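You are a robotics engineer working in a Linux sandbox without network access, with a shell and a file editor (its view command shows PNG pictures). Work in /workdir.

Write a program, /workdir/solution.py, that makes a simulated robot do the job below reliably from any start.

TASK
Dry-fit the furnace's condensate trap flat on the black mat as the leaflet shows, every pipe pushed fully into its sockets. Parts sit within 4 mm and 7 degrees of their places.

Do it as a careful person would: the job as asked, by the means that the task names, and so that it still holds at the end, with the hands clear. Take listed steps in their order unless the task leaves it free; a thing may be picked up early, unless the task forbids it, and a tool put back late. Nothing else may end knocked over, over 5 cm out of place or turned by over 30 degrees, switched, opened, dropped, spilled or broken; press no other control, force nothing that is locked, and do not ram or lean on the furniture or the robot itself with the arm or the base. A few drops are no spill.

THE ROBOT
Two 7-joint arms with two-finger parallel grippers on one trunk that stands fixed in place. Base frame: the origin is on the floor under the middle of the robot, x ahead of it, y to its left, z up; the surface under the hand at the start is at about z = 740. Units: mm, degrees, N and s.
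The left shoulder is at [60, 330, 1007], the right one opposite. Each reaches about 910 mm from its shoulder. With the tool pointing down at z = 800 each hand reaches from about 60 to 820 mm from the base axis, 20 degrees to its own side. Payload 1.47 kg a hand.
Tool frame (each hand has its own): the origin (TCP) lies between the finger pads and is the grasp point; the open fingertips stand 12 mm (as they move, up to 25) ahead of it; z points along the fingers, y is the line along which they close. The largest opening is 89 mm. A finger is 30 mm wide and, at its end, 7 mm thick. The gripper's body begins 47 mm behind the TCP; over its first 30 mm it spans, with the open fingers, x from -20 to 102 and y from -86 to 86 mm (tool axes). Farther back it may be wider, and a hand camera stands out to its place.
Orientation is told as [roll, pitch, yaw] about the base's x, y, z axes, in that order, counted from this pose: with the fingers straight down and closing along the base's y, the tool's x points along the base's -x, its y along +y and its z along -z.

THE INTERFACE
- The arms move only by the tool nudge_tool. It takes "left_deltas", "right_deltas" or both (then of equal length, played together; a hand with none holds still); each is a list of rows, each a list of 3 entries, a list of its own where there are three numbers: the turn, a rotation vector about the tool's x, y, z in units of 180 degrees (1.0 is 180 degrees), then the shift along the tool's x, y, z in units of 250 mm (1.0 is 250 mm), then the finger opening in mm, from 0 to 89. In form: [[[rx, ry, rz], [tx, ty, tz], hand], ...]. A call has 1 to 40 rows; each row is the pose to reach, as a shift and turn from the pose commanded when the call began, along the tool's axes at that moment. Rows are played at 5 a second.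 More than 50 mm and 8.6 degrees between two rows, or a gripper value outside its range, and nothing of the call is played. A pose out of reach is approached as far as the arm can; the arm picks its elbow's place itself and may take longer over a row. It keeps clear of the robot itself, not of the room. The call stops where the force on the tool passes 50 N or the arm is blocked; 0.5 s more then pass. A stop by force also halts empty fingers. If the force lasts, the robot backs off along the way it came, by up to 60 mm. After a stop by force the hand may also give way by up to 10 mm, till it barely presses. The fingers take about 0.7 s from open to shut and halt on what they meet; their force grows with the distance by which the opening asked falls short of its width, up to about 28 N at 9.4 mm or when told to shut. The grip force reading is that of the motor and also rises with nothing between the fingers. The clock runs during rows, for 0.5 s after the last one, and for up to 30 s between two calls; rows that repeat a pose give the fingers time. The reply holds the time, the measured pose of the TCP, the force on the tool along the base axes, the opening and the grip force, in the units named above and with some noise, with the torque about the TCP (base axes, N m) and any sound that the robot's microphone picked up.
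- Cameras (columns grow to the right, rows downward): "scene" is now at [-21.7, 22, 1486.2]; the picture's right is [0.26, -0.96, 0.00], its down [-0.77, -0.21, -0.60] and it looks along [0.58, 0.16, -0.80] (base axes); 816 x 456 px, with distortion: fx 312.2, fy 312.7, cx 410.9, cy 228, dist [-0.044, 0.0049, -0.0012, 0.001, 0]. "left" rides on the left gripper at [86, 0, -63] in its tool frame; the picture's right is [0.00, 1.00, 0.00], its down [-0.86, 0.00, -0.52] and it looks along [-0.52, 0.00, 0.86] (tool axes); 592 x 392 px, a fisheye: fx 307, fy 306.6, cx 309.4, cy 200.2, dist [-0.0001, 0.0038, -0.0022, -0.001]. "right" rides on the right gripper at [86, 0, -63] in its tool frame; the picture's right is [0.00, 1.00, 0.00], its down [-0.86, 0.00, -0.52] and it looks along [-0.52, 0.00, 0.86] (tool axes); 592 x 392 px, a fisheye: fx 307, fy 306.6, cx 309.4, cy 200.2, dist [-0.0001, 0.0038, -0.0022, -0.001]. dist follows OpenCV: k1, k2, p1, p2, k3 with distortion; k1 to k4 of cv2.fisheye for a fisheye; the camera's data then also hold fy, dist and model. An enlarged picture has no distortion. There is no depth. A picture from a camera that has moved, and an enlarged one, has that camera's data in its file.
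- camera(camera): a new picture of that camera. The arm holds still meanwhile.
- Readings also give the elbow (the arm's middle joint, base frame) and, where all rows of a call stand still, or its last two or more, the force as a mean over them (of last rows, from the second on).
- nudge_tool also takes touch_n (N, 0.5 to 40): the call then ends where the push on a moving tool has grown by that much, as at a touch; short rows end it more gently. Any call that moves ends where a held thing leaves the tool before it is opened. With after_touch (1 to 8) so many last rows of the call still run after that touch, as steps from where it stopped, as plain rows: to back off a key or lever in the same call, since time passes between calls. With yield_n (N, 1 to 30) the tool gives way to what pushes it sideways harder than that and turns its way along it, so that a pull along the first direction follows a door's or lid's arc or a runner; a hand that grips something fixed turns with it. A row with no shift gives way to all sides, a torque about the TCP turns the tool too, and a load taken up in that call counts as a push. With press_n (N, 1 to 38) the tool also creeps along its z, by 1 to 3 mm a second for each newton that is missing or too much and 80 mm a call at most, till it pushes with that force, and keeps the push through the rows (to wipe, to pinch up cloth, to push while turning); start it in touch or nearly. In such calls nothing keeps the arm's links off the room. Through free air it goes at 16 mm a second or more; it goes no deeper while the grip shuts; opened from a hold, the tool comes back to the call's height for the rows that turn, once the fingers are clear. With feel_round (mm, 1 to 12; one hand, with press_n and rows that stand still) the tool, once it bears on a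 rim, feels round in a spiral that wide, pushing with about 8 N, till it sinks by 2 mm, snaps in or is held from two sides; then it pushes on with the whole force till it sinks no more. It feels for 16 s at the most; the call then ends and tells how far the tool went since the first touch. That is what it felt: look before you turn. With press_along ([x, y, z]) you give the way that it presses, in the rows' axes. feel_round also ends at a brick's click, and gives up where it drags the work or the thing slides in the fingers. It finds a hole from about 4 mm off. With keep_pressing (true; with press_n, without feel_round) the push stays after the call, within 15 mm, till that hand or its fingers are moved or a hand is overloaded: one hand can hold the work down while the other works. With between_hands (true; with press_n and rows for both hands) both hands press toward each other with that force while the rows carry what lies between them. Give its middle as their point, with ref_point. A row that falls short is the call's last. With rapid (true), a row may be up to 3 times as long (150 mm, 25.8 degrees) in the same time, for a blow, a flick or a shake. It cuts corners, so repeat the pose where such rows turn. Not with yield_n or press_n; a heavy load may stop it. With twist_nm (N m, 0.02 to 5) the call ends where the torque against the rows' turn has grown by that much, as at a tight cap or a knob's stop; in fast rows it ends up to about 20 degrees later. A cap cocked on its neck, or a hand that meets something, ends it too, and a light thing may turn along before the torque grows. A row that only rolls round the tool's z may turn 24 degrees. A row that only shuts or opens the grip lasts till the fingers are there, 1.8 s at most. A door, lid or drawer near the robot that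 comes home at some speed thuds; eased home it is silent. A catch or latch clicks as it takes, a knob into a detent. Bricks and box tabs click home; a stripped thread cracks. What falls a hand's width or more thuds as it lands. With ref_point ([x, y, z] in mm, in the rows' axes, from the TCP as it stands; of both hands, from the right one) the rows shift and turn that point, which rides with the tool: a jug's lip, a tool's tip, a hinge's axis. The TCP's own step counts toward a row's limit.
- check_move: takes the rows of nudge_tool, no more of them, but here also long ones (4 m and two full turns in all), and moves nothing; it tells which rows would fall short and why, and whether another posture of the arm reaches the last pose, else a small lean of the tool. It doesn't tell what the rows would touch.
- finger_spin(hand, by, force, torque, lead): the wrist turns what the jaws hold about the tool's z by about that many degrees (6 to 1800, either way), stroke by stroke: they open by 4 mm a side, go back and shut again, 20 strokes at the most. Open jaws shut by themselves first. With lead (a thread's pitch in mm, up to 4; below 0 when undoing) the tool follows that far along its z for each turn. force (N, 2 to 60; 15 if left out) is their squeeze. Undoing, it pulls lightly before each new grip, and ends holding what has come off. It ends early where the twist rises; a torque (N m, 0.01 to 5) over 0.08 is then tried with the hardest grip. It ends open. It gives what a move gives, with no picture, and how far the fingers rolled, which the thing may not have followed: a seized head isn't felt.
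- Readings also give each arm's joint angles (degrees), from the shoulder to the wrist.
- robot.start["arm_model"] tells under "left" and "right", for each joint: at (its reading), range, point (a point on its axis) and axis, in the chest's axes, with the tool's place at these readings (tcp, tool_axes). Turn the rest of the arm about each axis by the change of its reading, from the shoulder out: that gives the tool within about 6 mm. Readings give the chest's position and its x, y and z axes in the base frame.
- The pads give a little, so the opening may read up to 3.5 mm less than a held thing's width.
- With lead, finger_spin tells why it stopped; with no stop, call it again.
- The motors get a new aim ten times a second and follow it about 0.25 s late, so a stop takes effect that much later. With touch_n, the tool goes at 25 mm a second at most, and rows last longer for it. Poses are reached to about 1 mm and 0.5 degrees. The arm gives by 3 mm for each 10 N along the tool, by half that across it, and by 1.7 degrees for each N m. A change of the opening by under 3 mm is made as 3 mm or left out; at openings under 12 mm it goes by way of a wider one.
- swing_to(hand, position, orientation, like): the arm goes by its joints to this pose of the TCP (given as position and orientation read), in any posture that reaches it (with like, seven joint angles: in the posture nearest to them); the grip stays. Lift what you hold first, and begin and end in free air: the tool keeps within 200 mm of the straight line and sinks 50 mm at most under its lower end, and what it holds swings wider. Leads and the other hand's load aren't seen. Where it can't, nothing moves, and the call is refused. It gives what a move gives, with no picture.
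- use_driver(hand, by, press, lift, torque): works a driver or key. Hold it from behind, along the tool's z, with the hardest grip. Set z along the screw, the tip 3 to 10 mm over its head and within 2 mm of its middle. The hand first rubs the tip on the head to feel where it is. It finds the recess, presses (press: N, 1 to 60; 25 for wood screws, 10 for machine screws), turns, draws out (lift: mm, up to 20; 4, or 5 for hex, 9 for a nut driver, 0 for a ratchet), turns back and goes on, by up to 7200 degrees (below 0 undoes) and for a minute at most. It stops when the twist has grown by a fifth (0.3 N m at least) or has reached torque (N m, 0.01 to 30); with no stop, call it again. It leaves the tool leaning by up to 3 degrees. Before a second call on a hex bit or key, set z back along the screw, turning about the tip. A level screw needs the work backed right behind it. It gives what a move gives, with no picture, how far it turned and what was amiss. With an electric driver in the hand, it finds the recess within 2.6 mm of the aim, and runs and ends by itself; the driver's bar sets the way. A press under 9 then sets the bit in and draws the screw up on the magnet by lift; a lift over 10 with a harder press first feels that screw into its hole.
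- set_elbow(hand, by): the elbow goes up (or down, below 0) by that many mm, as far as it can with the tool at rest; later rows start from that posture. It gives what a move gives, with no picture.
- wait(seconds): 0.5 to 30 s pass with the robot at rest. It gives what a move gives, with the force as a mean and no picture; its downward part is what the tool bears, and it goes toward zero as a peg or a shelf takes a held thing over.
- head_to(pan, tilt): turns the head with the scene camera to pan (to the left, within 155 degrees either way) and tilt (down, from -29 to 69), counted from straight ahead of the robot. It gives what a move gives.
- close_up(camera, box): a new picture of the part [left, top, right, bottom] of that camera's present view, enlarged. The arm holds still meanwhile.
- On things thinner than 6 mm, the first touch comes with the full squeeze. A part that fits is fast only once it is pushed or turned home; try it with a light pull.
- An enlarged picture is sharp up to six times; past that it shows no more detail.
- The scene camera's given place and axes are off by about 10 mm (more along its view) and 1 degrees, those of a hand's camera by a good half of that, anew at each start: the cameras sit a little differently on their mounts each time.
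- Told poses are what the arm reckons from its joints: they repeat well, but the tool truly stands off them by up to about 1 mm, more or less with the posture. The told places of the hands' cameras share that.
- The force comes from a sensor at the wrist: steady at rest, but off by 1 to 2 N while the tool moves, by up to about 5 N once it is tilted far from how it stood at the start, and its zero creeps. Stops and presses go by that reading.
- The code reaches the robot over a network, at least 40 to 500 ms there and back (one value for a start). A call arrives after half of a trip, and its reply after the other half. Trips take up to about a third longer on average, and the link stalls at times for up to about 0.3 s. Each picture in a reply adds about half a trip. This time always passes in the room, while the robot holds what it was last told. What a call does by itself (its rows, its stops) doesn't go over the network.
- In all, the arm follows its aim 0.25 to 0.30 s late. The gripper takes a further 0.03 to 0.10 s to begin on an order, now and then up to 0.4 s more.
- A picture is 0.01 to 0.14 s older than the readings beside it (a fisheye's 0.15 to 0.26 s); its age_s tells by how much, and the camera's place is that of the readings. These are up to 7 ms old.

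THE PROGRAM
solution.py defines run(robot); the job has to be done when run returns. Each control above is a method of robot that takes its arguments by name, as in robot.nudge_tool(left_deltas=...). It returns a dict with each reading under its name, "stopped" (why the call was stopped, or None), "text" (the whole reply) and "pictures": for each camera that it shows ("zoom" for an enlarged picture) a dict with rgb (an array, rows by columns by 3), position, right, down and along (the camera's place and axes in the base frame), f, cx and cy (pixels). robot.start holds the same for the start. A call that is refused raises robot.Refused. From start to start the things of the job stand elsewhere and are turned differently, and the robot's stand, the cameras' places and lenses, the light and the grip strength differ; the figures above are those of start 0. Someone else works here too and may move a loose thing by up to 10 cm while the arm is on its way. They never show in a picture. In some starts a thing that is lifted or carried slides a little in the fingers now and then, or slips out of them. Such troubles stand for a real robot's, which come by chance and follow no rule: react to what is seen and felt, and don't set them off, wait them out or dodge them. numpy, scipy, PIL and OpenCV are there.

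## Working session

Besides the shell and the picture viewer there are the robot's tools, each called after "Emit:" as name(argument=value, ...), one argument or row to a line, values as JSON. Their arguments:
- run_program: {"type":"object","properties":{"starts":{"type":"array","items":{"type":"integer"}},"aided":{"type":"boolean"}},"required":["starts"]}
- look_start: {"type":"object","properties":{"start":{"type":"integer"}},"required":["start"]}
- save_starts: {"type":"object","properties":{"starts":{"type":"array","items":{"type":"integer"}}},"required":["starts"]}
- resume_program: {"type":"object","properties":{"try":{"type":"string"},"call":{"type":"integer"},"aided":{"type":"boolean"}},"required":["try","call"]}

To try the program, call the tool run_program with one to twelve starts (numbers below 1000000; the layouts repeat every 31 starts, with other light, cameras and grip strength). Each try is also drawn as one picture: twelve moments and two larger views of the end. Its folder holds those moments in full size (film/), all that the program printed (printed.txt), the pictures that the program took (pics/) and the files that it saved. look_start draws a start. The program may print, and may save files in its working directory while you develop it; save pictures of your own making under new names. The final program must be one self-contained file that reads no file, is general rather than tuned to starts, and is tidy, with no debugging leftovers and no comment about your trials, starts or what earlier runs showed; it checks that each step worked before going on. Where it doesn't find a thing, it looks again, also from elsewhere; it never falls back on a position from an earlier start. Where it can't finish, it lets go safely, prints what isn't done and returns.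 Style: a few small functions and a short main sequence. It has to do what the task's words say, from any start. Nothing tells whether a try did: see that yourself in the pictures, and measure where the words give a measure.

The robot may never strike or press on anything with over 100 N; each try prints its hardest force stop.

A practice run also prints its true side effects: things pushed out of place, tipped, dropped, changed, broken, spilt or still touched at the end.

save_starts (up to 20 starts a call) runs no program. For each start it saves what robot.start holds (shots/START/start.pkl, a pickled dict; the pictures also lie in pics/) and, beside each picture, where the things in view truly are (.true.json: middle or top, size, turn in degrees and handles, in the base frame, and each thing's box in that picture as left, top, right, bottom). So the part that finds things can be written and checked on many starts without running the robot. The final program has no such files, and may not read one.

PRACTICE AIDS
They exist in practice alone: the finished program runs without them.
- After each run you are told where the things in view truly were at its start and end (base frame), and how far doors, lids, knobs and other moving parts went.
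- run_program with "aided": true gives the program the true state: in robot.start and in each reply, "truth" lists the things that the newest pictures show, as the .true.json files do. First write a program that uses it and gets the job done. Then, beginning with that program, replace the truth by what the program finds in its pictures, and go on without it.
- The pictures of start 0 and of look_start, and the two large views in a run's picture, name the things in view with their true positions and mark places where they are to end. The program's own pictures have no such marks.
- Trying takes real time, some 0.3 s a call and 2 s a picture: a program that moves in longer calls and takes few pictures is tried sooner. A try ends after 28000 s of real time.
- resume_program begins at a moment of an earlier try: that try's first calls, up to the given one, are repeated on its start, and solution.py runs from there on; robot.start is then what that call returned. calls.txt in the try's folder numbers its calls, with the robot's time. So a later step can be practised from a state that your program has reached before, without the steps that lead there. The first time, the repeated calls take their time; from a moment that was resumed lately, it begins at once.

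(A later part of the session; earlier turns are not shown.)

```bash
cd /workdir && for s in 1 4 6 9 10; do grep -B2 -A3 "BRUSH" runs/023_start$s/log.txt | grep -v "^--" | sed 's/| 0:.*\( [0-9]*:[^ ]* [0-9]*:[^ ]*\)$/|\1/' | cut -c1-170; echo; done; grep -ho "[0-9]*:[-0-9.]*,[-0-9.]*,[-0-9.]*(s0\.[0-9]*)" runs/023_start*/log.txt | sed 's/:.*(s/ /;s/)//' | sort -n -k1,1 -k2,2 | awk '{a[$1]=a[$1]" "$2} END{for(k in a) print k":"a[k]}' | sort -n | cut -c1-260
```

```text
[127 t301]   measure l trap [548.   45.2  -1.1] | 0:0.0,-0.0,-0.0 1:-0.0,-1.6,1.4
[127 t301]      TRUE worst 0.4 G-frame 1.1 frame err [ 0.6  0.9 -0.6] | 1:0.4,-0.0,0z755 2:27.9,-1.1,-1
[127 t301]  BRUSH l [353.7  47.3] -1.1322204391066595
[135 t328]   measure l trap [548.3  45.2  -0.8] | 0:0.0,0.0,0.0 1:0.0,-1.1,1.0
[135 t328]      TRUE worst 0.4 G-frame 1.1 frame err [ 0.9  0.9 -0.3] | 1:0.4,-0.0,0z755 2:27.9,-1.1,-1
[155 t360]   thread ok
[341 t723]   measure l trap [549.3  45.7  -1.5] | 1:-0.1,0.2,-0.4 3:-0.2,-0.2,-0.4 4:0.4,0.1,-0.1 5:-0.1,0.4,-0.3
[341 t723]      TRUE worst 0.6 G-frame 4.3 frame err [ 0.6  0.6 -0.3] | 5:0.3,0.4,-1z755 6:29.5,-0.3,0
[341 t723]  BRUSH l [537.  -47.9] 178.48106384483404
[348 t741]   measure l trap [549.6  45.6  -1.5] | 1:-0.2,0.1,-0.4 3:-0.2,-0.3,-2.0 4:0.4,0.2,-0.0 5:-0.2,0.4,-0.5
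[348 t741]      TRUE worst 0.6 G-frame 4.3 frame err [ 0.9  0.5 -0.2] | 5:0.3,0.4,-1z755 6:29.5,-0.3,0
[369 t774]   thread ok

[135 t302]   measure r trap [547.3  45.9  -0.7] | 0:-0.0,0.0,0.0 1:0.0,-1.2,1.1
[135 t302]      TRUE worst 0.0 G-frame 0.3 frame err [ 0.3  0.6 -0.9] | 1:0.0,-0.0,-0z755 2:30.7,4.0,-0
[135 t302]  BRUSH r [353.1  49.3] -0.685783887999433
[141 t318]   measure r trap [547.4  45.9  -0.9] | 0:-0.0,0.0,0.0 1:-0.0,-1.5,1.3
[141 t318]      TRUE worst 0.0 G-frame 0.3 frame err [ 0.4  0.6 -1.1] | 1:0.0,-0.0,-0z755 2:30.7,4.0,-0
[157 t343]   thread ok
[302 t628]   measure r trap [541.2  46.9  -1.2] | 1:0.0,-0.5,-0.2 2:-0.0,-0.0,-0.0 3:0.0,0.0,-0.6
[302 t628]      TRUE worst 0.7 G-frame 1.0 frame err [-0.1  0.6 -0.1] | 3:0.5,0.4,-1z756 4:29.1,-0.3,0
[302 t628]  BRUSH r [374.7 -73.8] 88.79950525691697
[311 t648]   measure r trap [541.   46.8  -1.2] | 1:0.1,-0.6,-0.1 2:-0.1,-0.0,-0.1 3:0.0,0.0,-0.5
[311 t648]      TRUE worst 0.7 G-frame 1.0 frame err [-0.3  0.6 -0.1] | 3:0.5,0.4,-1z756 4:29.1,-0.3,0
[326 t672]   thread ok
[872 t1664]   measure r trap [541.5  45.2   0.4] | 6:-0.4,0.6,0.9 7:0.6,-0.4,0.9
[872 t1664]      TRUE worst 3.6 G-frame 4.3 frame err [-0.2  0.3  0.1] | 12:0.3,1.3,1 13:29.6,0.0,1
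[872 t1664]  BRUSH r [ 503.  -149.1] 90.44340877202615
[881 t1684]   measure r trap [541.7  45.1   0.4] | 6:-0.4,0.6,0.9 7:0.6,-0.4,1.2
[881 t1684]      TRUE worst 3.6 G-frame 4.3 frame err [0.  0.2 0.1] | 12:0.3,1.3,1 13:29.6,0.0,1
[907 t1721]   thread ok

[351 t774]   measure l trap [549.   43.3   1.3] | 1:-0.7,0.9,0.2 4:1.0,0.4,0.4 5:-0.4,0.6,0.1
[351 t774]      TRUE worst 1.6 G-frame 3.7 frame err [ 0.4 -3.6 -0.4] | 5:0.4,0.8,0z755 6:30.2,1.9,-1
[351 t774]  BRUSH l [541.2 -50.9] 181.32533438790531
[359 t795]   measure l trap [548.9  43.3   1.4] | 1:-0.7,0.8,0.2 4:1.0,0.5,0.2 5:-0.5,0.7,0.1
[359 t795]      TRUE worst 1.6 G-frame 3.7 frame err [ 0.2 -3.6 -0.4] | 5:0.4,0.8,0z755 6:30.2,1.9,-1
[376 t828]   thread ok

[615 t1196]   measure l trap [643.2  44.2  -0.7] | 1:0.1,0.5,-0.8 9:-0.2,0.0,0.0
[615 t1196]      TRUE worst 5.5 G-frame 6.2 frame err [0.2 1.7 0.6] | 9:2.5,-0.1,75z756 10:3.0,-0.6,0z756
[615 t1196]  BRUSH l [644.4 144.3] -90.71784540764236
[622 t1213]   measure l trap [642.7  44.5  -0.8] | 1:0.2,0.5,-0.8 9:-0.3,-0.0,-0.1
[622 t1213]      TRUE worst 5.5 G-frame 6.2 frame err [-0.2  1.9  0.5] | 9:2.5,-0.1,75z756 10:3.0,-0.6,0z756
[642 t1243]   thread ok

[203 t522]   measure r trap [548.6  44.    0.1] | 0:0.0,0.0,0.0 1:-0.0,0.4,-0.4
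[203 t522]      TRUE worst 0.5 G-frame 1.0 frame err [ 0.1 -1.3 -0.1] | 1:0.5,-0.0,-0z755 2:30.0,0.2,-1
[203 t522]  BRUSH r [354.1  45. ] 0.10935704408907267
[209 t540]   measure r trap [548.8  43.8  -0.6] | 0:-0.0,-0.0,0.0 1:-0.0,-0.7,0.3
[209 t540]      TRUE worst 0.5 G-frame 1.0 frame err [ 0.3 -1.4 -0.8] | 1:0.5,-0.0,-0z755 2:30.0,0.2,-1
[230 t576]   thread ok
[459 t1035]   measure l trap [547.8  44.8   0.2] | 1:-0.4,0.6,-0.3 3:-0.4,0.2,1.1 4:0.5,0.0,0.2 5:-0.0,0.3,-0.0
[459 t1035]      TRUE worst 1.6 G-frame 3.2 frame err [ 0.4  0.7 -0.2] | 5:0.9,0.4,-0z755 6:30.9,-1.6,-0
[459 t1035]  BRUSH l [538.2 -49.2] 180.21156356324295
[466 t1054]   measure l trap [547.7  45.    0.3] | 1:-0.5,0.7,-0.3 3:-0.6,0.2,1.5 4:0.6,0.0,0.5 5:-0.0,0.3,-0.1
[466 t1054]      TRUE worst 1.6 G-frame 3.2 frame err [ 0.2  0.8 -0.2] | 5:0.9,0.4,-0z755 6:30.9,-1.6,-0
[484 t1087]   thread ok

0: 0.00 0.77 0.82 0.82 0.84 0.84 0.85 0.85
1: 0.00
2: 0.00 0.83 0.84
3: 0.00 0.00 0.00 0.00 0.00 0.00 0.00 0.32 0.41 0.49 0.58 0.59 0.63 0.66 0.67 0.67 0.68 0.68 0.74 0.77
4: 0.00 0.83
5: 0.00 0.77 0.77 0.79 0.82
7: 0.00 0.00 0.00 0.00 0.00 0.00 0.00 0.00 0.00 0.00 0.00 0.00 0.00 0.00 0.00 0.00 0.00 0.00 0.00 0.00 0.00 0.68 0.69 0.70 0.72 0.74 0.74 0.75 0.80
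8: 0.00
9: 0.00 0.00 0.00 0.00 0.00 0.00 0.00 0.00 0.00 0.00 0.00 0.00 0.00 0.00 0.00 0.00 0.00 0.00 0.00 0.00 0.00 0.00 0.00 0.00 0.00 0.00 0.00 0.00 0.00 0.00 0.00 0.00 0.00 0.00 0.00 0.00 0.00 0.00 0.00 0.00 0.00 0.00 0.00 0.00 0.00 0.00 0.00 0.00 0.00 0.00 0.00 0.
10: 0.00 0.00 0.00 0.00 0.00 0.00 0.00 0.00 0.00 0.00 0.00 0.65 0.66 0.66 0.68 0.72 0.77 0.77
11: 0.00 0.75 0.84 0.84
12: 0.00 0.75 0.77 0.77
13: 0.81 0.82 0.82 0.84
```

```bash
cd /workdir && grep -B6 "did not reach" runs/023_start3/log.txt runs/023_start7/log.txt runs/023_start9/log.txt | grep -v TRUE | cut -c1-210 | head -40; sed -n '615,623p' runs/023_start3/trace.txt | cut -c1-250
```

```text
runs/023_start3/log.txt-[582 t1254]  examine l short pipe [712.4 423.3  -2.4] s1.00 err[-0.6  1.3 -0.4] z753.0 tilt90
runs/023_start3/log.txt-[582 t1254]  carry l short pipe w 26 [709.5 423.4 769.7  -2.4 -10. ] -> [722.   45.3 769.7  -0.5 -10. ]
runs/023_start3/log.txt-[599 t1283]   measure l trap [648.   45.7  -0.8] | 0:0.6,-0.5,0.5(s0.77) 9:-0.5,-0.0,-0.5 10:29.1,-0.6,0.2
runs/023_start3/log.txt-[619 t1324]   squeezed: pusher 3.1 holder 3.3 N, holder at -2.5
runs/023_start3/log.txt-[622 t1329]   reply: right hand out of reach, approached as far as the arm can: row 2 (row 2: the arm would meet the other arm; short by 20.0 mm and 0.0 degrees)
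runs/023_start3/log.txt:[622 t1329] TROUBLE in push_home the right hand did not reach its goal
--
runs/023_start3/log.txt-[762 t1618]  joint l (180, -8, 0, 0)
runs/023_start3/log.txt-[764 t1623]   measure l trap [645.2  45.7   0.1] | 0:1.0,-0.5,-0.5 9:-0.5,-0.1,-1.4(s0.00) 10:7.4,0.8,0.6 11:-0.6,0.1,-0.6
runs/023_start3/log.txt-[772 t1641]   reply: right hand out of reach, approached as far as the arm can: row 3 (row 3: the arm would meet the other arm; short by 4.0 mm and 0.0 degrees)
runs/023_start3/log.txt-[781 t1656]   squeezed: pusher 8.4 holder 8.7 N, holder at 1.1
runs/023_start3/log.txt-[784 t1661]   reply: right hand out of reach, approached as far as the arm can: row 2 (row 2: the arm would meet the other arm; short by 15.0 mm and 0.0 degrees)
runs/023_start3/log.txt:[784 t1661] TROUBLE in push_home the right hand did not reach its goal
--
runs/023_start3/log.txt-[874 t1864]   measure l trap [644.5  46.9   0.6] | 0:1.1,0.6,-0.4 9:0.6,-0.0,-1.5(s0.00) 10:-1.1,-0.1,-0.0 11:0.6,0.4,-0.4 12:30.3,-0.7,-1.0
runs/023_start3/log.txt-[892 t1893]   thread ok
runs/023_start3/log.txt-[895 t1896]   measure l trap [644.4  47.    0.7] | 0:-0.1,0.5,0.2 9:0.5,-0.2,-1.5(s0.00) 10:0.1,-0.4,-0.3 11:1.1,-0.0,-1.4 12:21.0,-0.2,0.2
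runs/023_start3/log.txt-[903 t1915]   reply: right hand out of reach, approached as far as the arm can: row 3 (row 3: the arm would meet the other arm; short by 19.0 mm and 0.0 degrees)
runs/023_start3/log.txt:[903 t1915] TROUBLE in push_home the right hand did not reach its goal
--
runs/023_start7/log.txt-[679 t1398]  carry l short pipe w 26 [825.  526.1 771.6  14.5 -28. ] -> [712.8  41.1 771.6  -1.8 -28. ]
runs/023_start7/log.txt-[693 t1422]   measure l trap [646.1  42.9  -1.8] | 0:0.5,-0.3,-0.5 9:-0.2,0.2,-1.3 10:29.8,-0.4,-0.2
runs/023_start7/log.txt-[699 t1439]   reply: right hand out of reach, approached as far as the arm can: row 3 (row 3: the arm would meet the other arm; short by 8.0 mm and 0.0 degrees)
runs/023_start7/log.txt-[710 t1459]   squeezed: pusher 2.9 holder 4.4 N, holder at -1.1
runs/023_start7/log.txt-[713 t1464]   reply: right hand out of reach, approached as far as the arm can: row 2 (row 2: the arm would meet the other arm; short by 25.0 mm and 0.0 degrees)
runs/023_start7/log.txt:[713 t1464] TROUBLE in push_home the right hand did not reach its goal
--
runs/023_start9/log.txt-[511 t982]  joint l (180, -8, 0, 0)
runs/023_start9/log.txt-[513 t986]  examine l short pipe [671.5 412.3   8. ] s1.00 err[-0.5  0.3  0. ] z753.0 tilt90
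runs/023_start9/log.txt-[513 t986]  carry l short pipe w 26 [668.6 411.9 769.7   8.  -10. ] -> [715.9  42.1 769.7  -1.4 -10. ]
runs/023_start9/log.txt-[529 t1009]   measure l trap [642.5  43.3  -1.1] | 0:0.8,-0.2,-0.3(s0.84) 9:-0.7,0.1,-1.4 10:29.0,-0.4,-0.2
runs/023_start9/log.txt-[535 t1024]   reply: right hand out of reach, approached as far as the arm can: row 3 (row 3: the arm would meet the other arm; short by 23.0 mm and 0.0 degrees)
runs/023_start9/log.txt:[535 t1024] TROUBLE in push_home the right hand did not reach its goal
615 1317.2 l 13 [714.5, 44.7, 773.1] [-0.1, 7.9, 179.2] F [0.7, -0.7, 0.7] M [0.07, 0.14, 0.0] o 26.0 22.0 | [454.6, 48.1, 767.6] [0.1, 0.0, -1.0] [0.5, 0.1, -0.8] q [30, 58, -9, 64, 5, 52, 22]
616 1319.6 l 8 [704.8, 44.7, 772.9] [-0.1, 7.9, 179.2] F [0.5, -0.6, 0.4] M [0.05, 0.14, 0.0] o 26.0 22.3 | [454.6, 48.1, 767.6] [0.1, 0.0, -1.0] [0.8, 0.2, -0.4] q [30, 55, -9, 68, 5, 50, 22]
617 1321.0 r 3 [455.6, 48.3, 767.5] [0.1, 0.0, -1.0] F [0.6, -0.3, -0.4] M [0.05, 0.09, -0.01] o 0.0 14.9 | [705.0, 44.9, 772.8] [-0.1, 7.9, 179.2] [0.7, -0.6, 0.3] q [36, 31, 8, 110, -6, 39, -131]
618 1322.4 r 3 [457.7, 48.0, 767.4] [0.0, 0.1, -1.0] F [-1.1, 0.7, -0.2] M [-0.05, 0.1, -0.01] o 0.0 14.7 | [705.2, 44.9, 772.9] [-0.1, 7.9, 179.2] [1.4, -0.6, 0.3] q [36, 31, 8, 110, -6, 39, -131]
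619 1323.7 r 3 [458.3, 48.2, 767.3] [0.0, 0.2, -0.9] F [-3.3, 0.7, 0.3] M [0.01, 0.13, -0.02] o 0.0 15.2 | [705.6, 45.1, 772.7] [-0.1, 8.1, 179.2] [3.1, -0.5, 0.2] q [36, 32, 8, 109, -6, 40, -132]
620 1326.1 r 8 [448.9, 47.9, 767.3] [0.1, 0.0, -1.0] F [0.4, 0.0, -0.5] M [0.02, 0.07, 0.0] o 0.0 15.0 | [705.0, 44.8, 772.6] [-0.1, 7.9, 179.2] [0.5, -0.4, 0.4] q [37, 30, 8, 111, -6, 39, -130]
621 1327.5 l 2 [705.0, 44.8, 772.7] [-0.1, 7.9, 179.2] F [0.6, -0.4, 0.8] M [0.06, 0.14, 0.0] o 38.7 0.1 | [449.0, 47.9, 767.2] [0.1, 0.0, -1.0] [0.3, -0.2, -0.6] q [30, 56, -9, 68, 5, 50, 22]
622 1328.7 r 2 [449.0, 48.2, 793.0] [0.1, 0.0, -1.0] F [0.5, 0.0, -0.4] M [0.03, 0.08, 0.0] o 0.0 15.3 | [705.0, 44.8, 772.6] [-0.1, 7.9, 179.2] [0.6, -0.4, 0.8] q [36, 27, 9, 111, -6, 42, -131]
623 1329.8 l 2 [705.0, 44.7, 812.2] [-0.1, 7.9, 179.1] F [0.5, -0.4, 0.6] M [0.06, 0.12, 0.0] o 38.7 0.0 | [449.2, 48.2, 792.7] [0.1, 0.0, -1.0] [0.4, -0.1, -0.4] q [30, 52, -9, 68, 5, 54, 22]
```

```bash
cd /workdir && sed -n '/^\[629 /,/^\[834 /p' runs/023_start8/log.txt | sed 's/ 1:[^ ]* 2:[^ ]* 3:[^ ]* 4:[^ ]* 5:[^ ]*//' | cut -c1-230; sed -n '630,657p' runs/023_start8/trace.txt | cut -d'q' -f1 | cut -c1-200
```

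```text
[629 t1323]   measure l trap [543.8  46.4   0.3] | 0:0.2,-0.1,-0.1 6:-0.0,-0.6,0.2 8:28.6,-0.1,0.3
[629 t1323]      TRUE worst 1.7 G-frame 2.0 frame err [ 1.2 -0.8 -0.5] | 0:-1.4,-1.0,-1 6:0.0,-0.0,-1 7:0.6,0.7,74z756 8:28.0,1.0,-1z753
[649 t1361]   squeezed: pusher 4.1 holder 6.4 N, holder at -2.0
[654 t1373]   push_home ok
[657 t1376]   measure l trap [543.6  45.4   0.1] | 6:-0.3,0.1,-0.1 8:0.1,-0.2,0.3
[657 t1376]      TRUE worst 5.3 G-frame 6.4 frame err [0.3 0.3 0.3] | 0:-0.7,1.1,0 6:-0.1,0.6,0 7:5.3,-0.0,61z755 8:0.9,0.1,0z755
[657 t1376] STEP 9 short pipe
[657 t1376]  joint l (180, 16, 0, 9)
[659 t1380]  examine l short pipe [611.6 355.7  27.2] s1.00 err[-0.4  0.7  0.2] z753.0 tilt90
[659 t1380]  carry l short pipe w 26 [611.6 355.7 767.5  27.2   0. ] -> [543.4 122.4 767.5  90.1   0. ]
[670 t1398]   measure l trap [543.8  46.7   0.3] | 0:-0.1,0.2,0.1 1:-0.1,0.4,-0.3 9:27.8,0.2,0.0
[670 t1398]      TRUE worst 5.3 G-frame 6.4 frame err [0.5 1.5 0.5] | 0:-0.7,1.1,0 6:-0.1,0.6,0 7:5.3,-0.0,61z755 8:0.9,0.1,0z755 9:29.8,-0.5,0z753
[683 t1425]   squeezed: pusher 5.0 holder 4.0 N, holder at -0.9
[688 t1434]   push_home ok
[691 t1438]   measure l trap [543.4  46.    0.1] | 0:0.3,-0.0,-0.6 1:0.3,0.4,-0.3 9:0.5,0.2,-0.3
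[691 t1438]      TRUE worst 5.2 G-frame 5.3 frame err [0.4 0.8 0.1] | 0:-0.0,0.1,0 6:0.0,0.5,0 7:5.2,-0.0,64z755 8:1.0,0.2,0z755 9:0.8,0.0,0z756
[691 t1438] STEP 10 short pipe
[691 t1438]  joint l (180, 0, 0, 0)
[693 t1443]  examine l short pipe [732.3 409.6  15.3] s1.00 err[0.3 0.6 0.3] z753.0 tilt90
[693 t1443]  carry l short pipe w 26 [732.3 409.6 767.5  15.3   0. ] -> [620.4  46.1 767.5   0.1   0. ]
[704 t1462]   measure l trap [544.   45.8   0.3] | 0:0.6,0.0,-0.5(s0.85) 9:-0.3,0.1,-0.8 10:29.0,0.4,-0.3
[704 t1462]      TRUE worst 5.2 G-frame 5.3 frame err [1.1 0.6 0.3] | 0:-0.0,0.1,0 6:0.0,0.5,0 7:5.2,-0.0,64z755 8:1.0,0.2,0z755 9:0.8,0.0,0z756 10:29.0,0.2,0z753
[720 t1495]   squeezed: pusher 4.4 holder 7.1 N, holder at -1.0
[725 t1507]   push_home ok
[728 t1510]   measure l trap [543.6  46.    0.4] | 0:0.8,-0.2,-0.3 9:2.8,0.3,-2.3 10:0.0,0.6,-0.4
[728 t1510]      TRUE worst 5.4 G-frame 5.4 frame err [1.  0.4 0.1] | 0:0.6,-0.3,-0 6:-0.1,0.7,-0 7:5.4,0.4,68z755 8:0.9,0.7,-0z755 9:4.4,0.6,-1z755 10:0.4,0.8,-0z756
[728 t1510] STEP 11 adapter
[728 t1510]  joint l (180, 16, 0, 9)
[728 t1510] STEP 9 short pipe
[728 t1510]  joint l (180, 16, 0, 9)
[730 t1515]   measure l trap [543.   45.8   0.4] | 0:0.1,-0.1,-0.2 1:0.1,0.5,-0.3 9:4.3,0.4,-1.3 10:-0.5,0.3,0.3
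[730 t1515]      TRUE worst 5.4 G-frame 5.4 frame err [0.4 0.2 0.1] | 0:0.6,-0.3,-0 6:-0.1,0.7,-0 7:5.4,0.4,68z755 8:0.9,0.7,-0z755 9:4.4,0.6,-1z755 10:0.4,0.8,-0z756
[747 t1545]   squeezed: pusher 8.2 holder 7.8 N, holder at 0.4
[752 t1555]   push_home ok
[755 t1559]   measure l trap [542.9  44.   -0.1] | 0:0.6,-0.0,-0.3 1:0.6,0.4,-0.3 9:2.5,-0.1,-1.2 10:0.1,0.3,0.1
[755 t1559]      TRUE worst 4.6 G-frame 6.2 frame err [ 0.5 -0.8 -0.3] | 0:0.6,-0.5,-1 6:0.2,-1.1,-0 7:4.6,-0.0,69z755 8:1.2,-0.2,-0z755 9:2.2,-0.3,-1z755 10:1.5,1.9,-1z756
[768 t1583]   squeezed: pusher 6.8 holder 7.1 N, holder at -0.6
[773 t1593]   push_home ok
[776 t1597]   measure l trap [543.1  42.7  -0.5] | 0:0.5,-0.4,0.6 1:0.5,0.1,-0.7 9:0.6,-0.6,-0.3 10:2.3,0.1,0.6
[776 t1597]      TRUE worst 3.8 G-frame 4.0 frame err [ 0.1 -0.9 -0.4] | 0:1.0,-1.3,0 6:0.2,-2.0,0 7:3.7,-0.4,68z755 8:1.2,-1.4,0z755 9:-0.6,-0.2,-1z756 10:3.0,1.5,-1z755
[780 t1607]  examine r adapter [ 730.  -343.1   80.7] s0.92 err[-0.4  0.3 -0.3] z757.0 tilt90
[780 t1607]  carry r adapter w 33 [ 730.  -343.1  767.   260.7    0. ] -> [544.  142.7 767.  269.5   0. ]
[793 t1634]   measure l trap [542.9  42.9  -0.6] | 0:0.5,-0.5,-0.0 1:0.5,0.0,-0.9 9:-0.5,-0.6,-0.3 11:29.5,0.7,0.2
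[793 t1634]      TRUE worst 3.8 G-frame 4.0 frame err [-0.1 -0.7 -0.5] | 0:1.0,-1.3,0 6:0.2,-2.0,0 7:3.7,-0.4,68z755 8:1.2,-1.4,0z755 9:-0.6,-0.2,-1z756 10:3.0,1.5,-1z755
[808 t1661]   thread ok
[811 t1664]   measure l trap [544.1  52.5   2.6] | 0:1.2,-0.4,-1.9 1:1.2,-0.1,0.4 9:-0.4,0.8,-4.0 10:7.3,0.3,3.2 11:11.6,3.3,-3.8
[811 t1664]      TRUE worst 10.5 G-frame 11.7 frame err [1.6 4.  1.5] | 0:0.3,3.8,-0 6:-1.4,2.0,-1 7:7.7,2.3,67z755 8:-0.4,3.9,-1z755 9:5.5,1.5,-2z756 10:9.6,-4.4,4z755 11:16.4,0.4,-16
[823 t1689]   squeezed: pusher 4.3 holder 4.1 N, holder at -1.2
[828 t1698]   push_home ok
[831 t1702]   measure l trap [543.6  53.    2.5] | 0:1.0,-0.1,-0.8 1:1.0,-0.4,0.6 9:-0.1,0.2,-9.9(s0.70) 11:-0.2,0.6,0.3
[831 t1702]      TRUE worst 10.6 G-frame 11.8 frame err [1.4 4.  1.2] | 0:-0.2,3.4,1 6:-1.3,2.3,-1 7:8.0,2.5,66z755 8:-0.4,4.4,-1z755 9:4.1,-0.1,-0z756 10:9.9,-3.8,1z755 11:3.6,0.1,-3
[831 t1702] STEP 12 cap
[831 t1702]  joint l (180, 0, 0, 0)
[831 t1702] STEP 10 short pipe
[831 t1702]  joint l (180, 0, 0, 0)
[833 t1707]   measure l trap [543.4  52.3   2.3] | 0:0.8,0.1,-0.6 9:0.1,0.1,-10.9(s0.68) 10:9.2,0.6,-0.2 11:-0.1,0.8,1.1
[833 t1707]      TRUE worst 10.6 G-frame 11.8 frame err [1.2 3.3 1. ] | 0:-0.2,3.4,1 6:-1.3,2.3,-1 7:8.0,2.5,66z755 8:-0.4,4.4,-1z755 9:4.1,-0.1,-0z756 10:9.9,-3.8,1z755 11:3.6,0.1,-3
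[852 t1741]   squeezed: pusher 7.8 holder 11.1 N, holder at -2.7
[857 t1753]   push_home ok
[860 t1756]   measure l trap [542.7  51.8   1.9] | 0:0.7,0.2,-0.0 9:0.2,-0.0,-10.8(s0.71) 10:-0.2,0.1,-0.2 11:0.1,1.1,0.1
[860 t1756]      TRUE worst 8.8 G-frame 12.0 frame err [ 1.   2.7 -0.2] | 0:0.3,3.2,-0 6:0.6,3.0,-2 7:8.7,1.4,62z755 8:0.6,5.0,-2z755 9:2.9,1.1,-2z756 10:0.4,-2.1,-0z756 11:3.7,-0.4,-15
[865 t1770]  examine r cap [ 561.5 -220.8  385.9] s1.00 err[-2.5  0.2 -0.1] z757.0 tilt91
[865 t1770]  carry r cap w 33 [ 559.5 -221.7  769.2  385.9  -10. ] -> [640.4  55.2 769.2   1.9 -10. ]
[881 t1802]   measure l trap [542.5  51.9   1.9] | 0:0.7,0.3,0.0 9:0.3,0.5,-11.0(s0.77) 10:-0.7,-0.0,-0.4 12:33.0,-0.1,0.3
[881 t1802]      TRUE worst 8.8 G-frame 12.0 frame err [ 0.8  2.8 -0.2] | 0:0.3,3.2,-0 6:0.6,3.0,-2 7:8.7,1.4,62z755 8:0.6,5.0,-2z755 9:2.9,1.1,-2z756 10:0.4,-2.1,-0z756 11:3.7,-0.4,-15 12:33.4,-2.0,-0
[902 t1837]   thread ok
[905 t1840]   measure l trap [543.2  51.1   1.6] | 0:-1.7,0.3,-0.1 9:0.3,1.0,-8.0(s0.62) 10:1.7,-0.1,-0.2 12:21.1,-0.0,0.0
[905 t1840]      TRUE worst 8.9 G-frame 11.6 frame err [-0.5  2.5 -0. ] | 0:-0.6,2.7,-1 6:-0.4,2.7,-2 7:8.4,2.0,62z755 8:-0.5,4.2,-2z755 9:3.5,-0.2,1z756 10:8.5,-2.9,-1z756 11:4.1,0.9,6 12:20.4,-1.9,-1
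[922 t1875]   squeezed: pusher 2.6 holder 5.1 N, holder at -3.1
[927 t1888]   push_home ok
[930 t1892]   measure l trap [543.   50.4   1.9] | 0:-1.3,0.3,0.2 9:0.3,1.1,-8.8(s0.65) 10:1.3,-0.1,-0.2(s0.00) 12:1.2,0.0,-0.7
[930 t1892]      TRUE worst 8.3 G-frame 10.3 frame err [-0.2  2.  -0.1] | 0:-0.2,2.0,0 6:-0.4,2.3,-2 7:8.0,2.2,61z755 8:-0.5,4.1,-2z755 9:3.7,0.5,0z756 10:0.9,-2.1,0z756 11:4.2,1.6,5 12:0.9,-1.3,-1
[930 t1892] STEP 13 barb
[930 t1892]  joint r (180, 16, 0, 9)
[930 t1892] STEP 7 short pipe
[930 t1892]  joint r (180, 16, 0, 9)
[934 t1900]   measure r trap [545.4  44.3  -0.1] | 5:-0.1,0.4,0.8 6:-0.1,-0.2,0.1 7:4.9,-0.3,0.5 8:-2.3,-0.2,-0.3
[934 t1900]      TRUE worst 8.3 G-frame 10.3 frame err [ 2.2 -4.  -2. ] | 0:-0.2,2.0,0 6:-0.4,2.3,-2 7:8.0,2.2,61z755 8:-0.5,4.1,-2z755 9:3.7,0.5,0z756 10:0.9,-2.1,0z756 11:4.2,1.6,5 12:0.9,-1.3,-1
[952 t1931]   squeezed: pusher 9.0 holder 15.5 N, holder at 1.3
[957 t1941]   push_home ok
[960 t1945]   measure r trap [546.9  40.2  -1.3] | 5:-0.0,-0.2,-1.4 6:-0.4,0.4,0.7 7:1.0,-0.3,1.1 8:-2.6,-0.2,0.2
[960 t1945]      TRUE worst 7.5 G-frame 11.1 frame err [ 3.8 -6.8 -2.6] | 0:-0.3,3.3,1 6:-0.2,5.4,-2 7:7.1,1.4,38z756 8:0.6,7.5,-1z755 9:5.0,0.1,1z756 10:1.0,-4.0,-0z756 11:5.6,0.5,4 12:1.0,-3.4,-0
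[962 t1952]  examine r barb [ 431.1 -261.4  268.1] s0.96 err[-1.3  0.6  0.1] z757.0 tilt90
[962 t1952]  carry r barb w 33 [ 431.1 -261.4  767.   268.1    0. ] -> [ 502.4 -152.8  767.   -91.3    0. ]
[978 t1981]   measure r trap [547.4  39.7  -1.6] | 6:-0.4,0.5,0.7 7:0.5,-0.4,1.5 13:28.6,0.5,0.2
[978 t1981]      TRUE worst 6.9 G-frame 11.1 frame err [ 4.2 -6.7 -2.7] | 0:-0.2,3.9,1 6:-0.0,4.9,-2 7:6.6,1.2,38z756 8:0.8,6.8,-1z755 9:5.6,-0.2,1z756 10:0.9,-4.7,-0z756 11:6.2,0.2,4 12:0.9,-4.2,-0 13:33.5,4.9,-2
[995 t2010]   thread ok
[998 t2013]   measure r trap [549.1  37.4  -2.6] | 6:-0.6,0.4,0.7 7:0.4,-0.7,2.9 13:21.8,-2.8,2.7
[998 t2013]      TRUE worst 16.1 G-frame 21.4 frame err [ 5.7 -7.2 -3.3] | 0:0.0,5.8,1 6:0.7,5.3,-3 7:16.0,1.4,3z756 8:0.3,7.8,-2z755 9:7.5,-0.8,1z756 10:0.7,-6.9,0z756 11:8.0,-0.5,4 12:0.7,-6.6,0
[1018 t2048]   squeezed: pusher 7.1 holder 13.0 N, holder at -1.9
[1023 t2058]   push_home ok
[1026 t2062]   measure r trap [548.   36.5  -2.6] | 6:-0.6,0.4,0.7 7:0.4,-0.7,2.9(s0.00) 13:0.0,-0.1,0.7
[1026 t2062]      TRUE worst 8.5 G-frame 15.2 frame err [ 5.2 -7.7 -3. ] | 0:-0.5,6.1,2 6:-0.3,6.2,-2 7:5.9,2.0,-2z756 8:1.4,8.4,-1z755 9:7.8,-0.4,2z756 10:1.2,-7.4,1z756 11:8.4,-0.1,6 12:1.2,-7.3,1 13:5.9,3.2,-0
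[1029 t2069]   measure l trap [548.   36.5  -2.6] | 0:-1.3,0.3,0.3(s0.00) 6:-0.6,0.4,0.7 7:0.4,-0.7,2.9(s0.00) 8:-2.5,-0.2,0.2(s0.00) 9:0.3,1.0,-8.7(s0.00) 10:1.3,-0.3,-0.1(s0.00) 11:0.3,0.4,0.3(s0.00) 12:1.2,-0.2,-0.5(s0.00) 13:0
[1029 t2069]      TRUE worst 8.5 G-frame 15.2 frame err [ 5.2 -7.7 -3. ] | 0:-0.5,6.1,2 6:-0.3,6.2,-2 7:5.9,2.0,-2z756 8:1.4,8.4,-1z755 9:7.8,-0.4,2z756 10:1.2,-7.4,1z756 11:8.4,-0.1,6 12:1.2,-7.3,1 13:5.9,3.2,-0
[1031 t2072]   find_trap ok
[1031 t2072] TROUBLE in faults the trap was not where it had been
[1032 t2076] SEARCH ()
[1054 t2123]  UNCOVER [357. 108.]
[1056 t2137]  UNCOVER [541.5  58.8]
[1058 t2141]  BRUSH l [464.9  47.5] 0
[1068 t2163]  UNCOVER [541.2  54.7]
[1070 t2166]  found 11 loose 0 laid
[1070 t2166] STEP 0
[1080 t2185] TROUBLE in examine the cap is not where it was
[1081 t2189] SEARCH ()
[1103 t2236]  UNCOVER [357.4 107.6]
[1105 t2249]  UNCOVER [441.9 -56.1]
[1108 t2256]  BRUSH r [444.  -53.8] 0
[1114 t2273]  BRUSH r [443.2 -53.5] 110
[1123 t2290]  BRUSH r [443.6 -53.5] -110
[1129 t2303]  BRUSH r [443.1 -53.7] 55
[1135 t2322]  BRUSH r [443.7 -53.5] -55
[1141 t2336]  UNCOVER [ 520.  -586.7]
[1143 t2341]  found 9 loose 0 laid
[1143 t2341] STEP 0
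[1151 t2358]  examine l short pipe [477.4  48.4   2.3] s0.85 err[-64.6 -50.6 -89.7] z756.0 tilt90
[1151 t2358]  carry l short pipe w 26 [477.4  48.4 767.5   2.3   0. ] -> [417.5 200.  767.5   2.7   0. ]
[1158 t2370]   reply: stopped in row 1 (left hand): the force on the tool changed by as much as was asked; the commanded pose now lies on the row's line, as far along as the tool got
[1158 t2370] TROUBLE in carry the left hand met something on its way down
[1161 t2375]   reply: stopped in row 2 (left hand): the force on the tool changed by as much as was asked; the commanded pose now lies on the row's line, as far along as the tool got
[1165 t2385] SEARCH ()
[1187 t2431]  UNCOVER [356.  108.3]
[1189 t2446]  UNCOVER [536.4  52.5]
[1191 t2449]  UNCOVER [647.7  54.5]
[1193 t2452]  BRUSH l [646.8  54.9] 0
[1203 t2474]  BRUSH l [646.8  54.7] 110
[1210 t2495]  BRUSH l [646.5  55.1] -110
[1216 t2508]  BRUSH l [646.5  55. ] 55
[1222 t2521]  BRUSH l [646.1  54.8] -55
[1228 t2535]  found 12 loose 0 laid
[1228 t2535] STEP 0
[1230 t2538]  examine l short pipe [446.5  55.1  -3.5] s0.83 err[69.5 65.1 83.5] z756.0 tilt87
[1230 t2538]  carry l short pipe w 26 [446.5  55.1 767.5  -3.5   0. ] -> [417.5 200.  767.5  -3.5   0. ]
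[1241 t2556]   reply: stopped in row 1 (left hand): the force on the tool changed by as much as was asked; the commanded pose now lies on the row's line, as far along as the tool got
[1241 t2556] TROUBLE in carry the left hand met something on its way down
[1244 t2561]   reply: stopped in row 1 (left hand): the force on the tool changed by as much as was asked; the commanded pose now lies on the row's line, as far along as the tool got
[1248 t2570] SEARCH ()
[1270 t2616]  UNCOVER [355.6 107.6]
[1272 t2632]  UNCOVER [491.   52.1]
[1274 t2635]  UNCOVER [647.6  54.9]
[1276 t2638]  BRUSH l [646.6  55.1] 0
[1283 t2656]  BRUSH l [646.8  54.8] 110
[1292 t2680]  BRUSH l [646.8  54.4] -110
[1298 t2693]  BRUSH l [646.8  55.6] 55
[1305 t2708]  BRUSH l [646.2  55.3] -55
[1311 t2723]  found 9 loose 0 laid
[1311 t2723] STEP 0
[1311 t2723] TROUBLE in lay_first the grey tee is not to be seen
[1313 t2728] SEARCH ()
[1335 t2774]  UNCOVER [358.  104.2]
[1337 t2789]  UNCOVER [647.9  54.8]
[1339 t2793]  BRUSH l [646.6  54.7] 0
[1346 t2811]  BRUSH l [646.5  54.5] 110
[1352 t2831]  BRUSH l [647.1  55. ] -110
[1359 t2845]  BRUSH l [646.2  55.1] 55
[1369 t2864]  BRUSH l [646.8  54.9] -55
[1375 t2877]  UNCOVER [376.    1.2]
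[1377 t2881]  BRUSH l [439.9 -57.1] 0
[1385 t2900]  BRUSH l [443.5 -56.1] 110
[1391 t2921]  BRUSH l [443.4 -56.2] -110
[1400 t2937]  BRUSH l [443.5 -55.8] 55
[1407 t2953]  BRUSH l [444.2 -56.2] -55
[1413 t2967]  found 12 loose 0 laid
[1413 t2967] STEP 0
[1419 t2978]  examine l short pipe [476.4  53.3  -1.9] s0.87 err[-114.6    4.3    0.1] z756.0 tilt92
[1419 t2978]  carry l short pipe w 26 [476.4  53.3 767.5  -1.9   0. ] -> [417.5 200.  767.5 -47.5   0. ]
[1438 t3011]  examine l cap [506.5 105.3  43.7] s0.77 err[-140.5   50.3   15.7] z752.0 tilt0
[1438 t3011]  carry l cap w 24.0 [503.1 108.8 771.  -46.3 -19. ] -> [712.5 170.1 771.   -0.7 -19. ]
[1448 t3029] TROUBLE in lay_first the grey tee is not to be seen
[1450 t3034] SEARCH ()
[1472 t3080]  UNCOVER [355.6 106.2]
[1474 t3094]  UNCOVER [647.1  54.6]
[1476 t3098]  BRUSH l [646.8  54.3] 0
[1482 t3114]  BRUSH l [646.7  55.1] 110
[1490 t3137]  BRUSH l [646.8  54.8] -110
[1497 t3151]  BRUSH l [646.4  54.9] 55
[1504 t3166]  BRUSH l [647.   55.8] -55
[1512 t3182]  UNCOVER [720.3 168.8]
[1514 t3185]  BRUSH l [647.  180.6] 0
[1524 t3207]  BRUSH l [646.9 179.6] 110
[1530 t3220]  BRUSH l [646.  178.4] -110
[1538 t3235]  found 12 loose 0 laid
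[1538 t3235] STEP 0
[1548 t3252] TROUBLE in examine the grey tee is not where it was
[1548 t3252] PRINT Not done: the grey tee is not where it was. Parts that are not fitted: 14.
[1550 t3257] END
630 1325.3 l 3 [607.5, -48.7, 813.9] [-0.1, 0.1, -179.6] F [-0.5, 1.0, 0.2] M [-0.19, -0.07, 0.0] o 38.0 0.0 | [380.7, -420.1, 1000.2] [-0.1, -0.1, -179.9] [0.1, 0.0, 1.2] 
631 1327.9 l 2 [607.4, -45.9, 766.7] [-0.2, 0.4, -179.5] F [-0.6, 1.1, -0.6] M [-0.17, -0.08, 0.0] o 38.0 0.1 | [380.8, -420.2, 1000.2] [-0.1, -0.2, -179.9] [0.3, 0.0, 1.5] 
632 1329.1 l 3 [606.7, -46.3, 766.7] [0.2, 0.1, -179.5] F [-0.3, 1.2, -0.7] M [-0.18, -0.04, 0.0] o 38.0 0.0 | [380.7, -420.1, 1000.2] [-0.1, -0.2, -179.9] [0.1, 0.2, 1.4] 
633 1330.4 l 3 [606.8, -46.3, 766.8] [0.2, 0.1, -179.5] F [-0.2, 1.3, -0.9] M [-0.2, -0.02, 0.0] o 38.0 0.0 | [380.7, -420.1, 1000.2] [-0.1, -0.2, -179.9] [0.2, 0.1, 1.3] 
634 1331.7 l 3 [606.5, -47.1, 768.0] [-0.2, 0.4, -179.0] F [-0.3, 1.2, -0.8] M [-0.18, -0.04, 0.0] o 38.0 0.0 | [380.7, -420.2, 1000.2] [-0.1, -0.2, -179.9] [0.3, 0.0, 1.5] 
635 1333.0 l 3 [607.6, -47.4, 767.4] [-0.1, -0.4, -179.5] F [-0.5, 1.2, -0.8] M [-0.17, -0.07, 0.0] o 38.0 0.0 | [380.8, -420.2, 1000.2] [-0.1, -0.2, -179.9] [0.3, 0.2, 1.3] 
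636 1334.5 l 2 [607.7, -47.3, 767.5] [-0.1, -0.3, -179.5] F [-0.4, 1.3, -0.8] M [-0.17, -0.09, 0.0] o 25.8 27.9 | [380.7, -420.2, 1000.2] [-0.1, -0.2, -179.9] [0.3, 0.1, 1.4] 
637 1340.2 r 25 [302.7, -168.9, 842.3] [-0.3, 0.2, 0.3] F [0.2, -0.2, 1.4] M [0.01, 0.07, 0.02] o 0.0 20.6 | [607.5, -47.3, 767.5] [-0.1, -0.3, -179.5] [-0.5, 1.2, -0.8] 
638 1341.9 r 5 [343.1, -48.3, 812.9] [0.3, -0.1, 0.2] F [0.3, 0.0, 1.2] M [-0.02, 0.07, 0.02] o 0.0 21.5 | [607.7, -47.2, 767.5] [-0.1, -0.3, -179.5] [-0.4, 1.4, -0.6] 
639 1344.4 r 2 [343.4, -49.6, 767.0] [-0.2, 0.2, 0.7] F [0.2, 0.0, 1.3] M [0.0, 0.07, 0.02] o 0.0 21.1 | [607.6, -47.4, 767.5] [-0.1, -0.3, -179.5] [-0.5, 1.3, -0.6] 
640 1345.7 r 3 [343.0, -48.2, 767.4] [0.3, -0.1, 0.2] F [0.2, 0.1, 1.3] M [-0.03, 0.07, 0.01] o 0.0 21.2 | [607.6, -47.3, 767.5] [-0.1, -0.3, -179.5] [-0.5, 1.5, -0.5] 
641 1347.4 r 5 [351.4, -49.5, 767.9] [-0.2, 0.2, 0.2] F [0.0, -0.1, 1.3] M [-0.02, 0.05, 0.01] o 0.0 20.4 | [607.6, -47.3, 767.5] [-0.1, -0.3, -179.5] [-0.5, 1.4, -0.5] 
642 1348.9 l 4 [605.2, -45.8, 770.3] [0.2, 0.1, -179.5] F [-0.3, 1.2, -0.8] M [-0.18, -0.04, -0.01] o 25.8 27.6 | [351.4, -49.5, 767.9] [-0.2, 0.2, 0.2] [0.2, 0.2, 1.3] 
643 1350.2 l 3 [604.6, -46.9, 771.3] [0.2, 0.1, -179.5] F [-0.4, 1.3, -1.0] M [-0.19, -0.06, -0.01] o 25.8 27.8 | [351.4, -49.5, 767.9] [-0.2, 0.2, 0.2] [0.2, 0.1, 1.3] 
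644 1351.5 l 3 [605.1, -46.1, 770.9] [-0.5, -0.1, -179.5] F [-0.3, 1.2, -0.8] M [-0.17, -0.05, 0.0] o 25.8 27.7 | [351.4, -49.5, 767.9] [-0.2, 0.2, 0.2] [0.2, 0.2, 1.4] 
645 1354.8 l 13 [588.2, -46.5, 771.5] [0.2, 0.2, -180.0] F [-0.5, 1.1, -1.1] M [-0.16, -0.07, 0.0] o 25.8 28.2 | [351.4, -49.5, 767.9] [-0.2, 0.2, 0.2] [0.1, 0.1, 1.3] 
646 1357.1 l 8 [578.1, -47.9, 771.0] [0.2, 0.1, -179.6] F [0.3, 1.3, -0.9] M [-0.17, -0.05, -0.01] o 25.8 27.7 | [351.2, -49.5, 767.8] [-0.2, 0.2, 0.2] [-0.5, 0.2, 1.1] 
647 1358.3 r 3 [352.3, -49.6, 767.6] [-0.2, 0.3, 0.3] F [-2.7, 0.3, 1.7] M [-0.04, 0.09, 0.03] o 0.0 21.1 | [579.0, -47.8, 771.3] [0.2, 0.2, -179.5] [2.2, 1.2, -0.8] 
648 1359.7 r 3 [352.7, -49.4, 767.6] [-0.3, 0.4, 0.3] F [-4.9, -1.2, 3.7] M [-0.02, 0.1, 0.02] o 0.0 21.4 | [579.2, -47.8, 771.3] [0.2, 0.2, -179.5] [2.7, 1.1, -0.9] 
649 1361.0 r 3 [354.1, -49.8, 767.2] [-0.3, 0.4, 0.4] F [-6.4, 0.0, 3.1] M [-0.01, 0.09, 0.05] o 0.0 21.2 | [580.3, -47.3, 771.9] [0.2, 0.3, -179.4] [4.1, 1.2, -1.0] 
650 1363.3 r 8 [346.6, -48.0, 767.9] [-0.1, -0.3, 0.4] F [0.5, 0.0, 1.0] M [-0.02, 0.12, 0.01] o 0.0 20.8 | [578.2, -47.8, 771.1] [0.2, 0.1, -179.5] [-0.2, 1.2, -0.9] 
651 1364.5 l 2 [578.4, -47.6, 771.3] [0.1, 0.0, -179.5] F [-0.3, 1.4, -0.9] M [-0.21, -0.04, 0.0] o 38.8 0.1 | [346.7, -48.0, 767.9] [-0.1, -0.3, 0.4] [0.4, 0.2, 1.1] 
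652 1365.7 r 2 [346.2, -48.6, 811.9] [0.3, -0.5, 0.4] F [0.3, 0.0, 0.7] M [-0.03, 0.08, 0.02] o 0.0 21.2 | [578.5, -47.6, 771.2] [0.1, -0.1, -179.5] [-0.2, 1.4, -0.8] 
653 1367.1 r 3 [306.1, -168.5, 842.8] [0.0, -0.3, 0.4] F [0.3, 0.2, 1.0] M [-0.04, 0.08, 0.01] o 0.0 21.5 | [578.3, -48.0, 771.3] [0.1, 0.0, -179.5] [-0.3, 1.1, -0.7] 
654 1372.8 r 25 [379.9, -419.5, 999.8] [0.1, 0.0, -180.0] F [0.2, 0.0, 1.2] M [-0.02, 0.07, 0.01] o 0.0 20.5 | [578.4, -47.6, 771.2] [0.1, 0.0, -179.5] [-0.2, 1.4, -0.5] 
655 1373.9 l 2 [577.9, -47.3, 811.2] [0.1, -0.1, -179.5] F [-0.5, 1.6, -0.8] M [-0.24, -0.07, 0.01] o 38.8 0.1 | [379.4, -419.6, 1000.0] [0.1, 0.1, -179.8] [0.1, 0.0, 1.3] 
656 1376.2 l 8 [519.3, -48.1, 853.8] [-0.2, 15.1, -179.8] F [0.0, 1.3, -0.6] M [-0.18, -0.03, -0.05] o 88.5 0.0 | [379.2, -419.7, 999.9] [0.1, 0.1, -179.8] [0.2, 0.0, 1.0] 
657 camera
```

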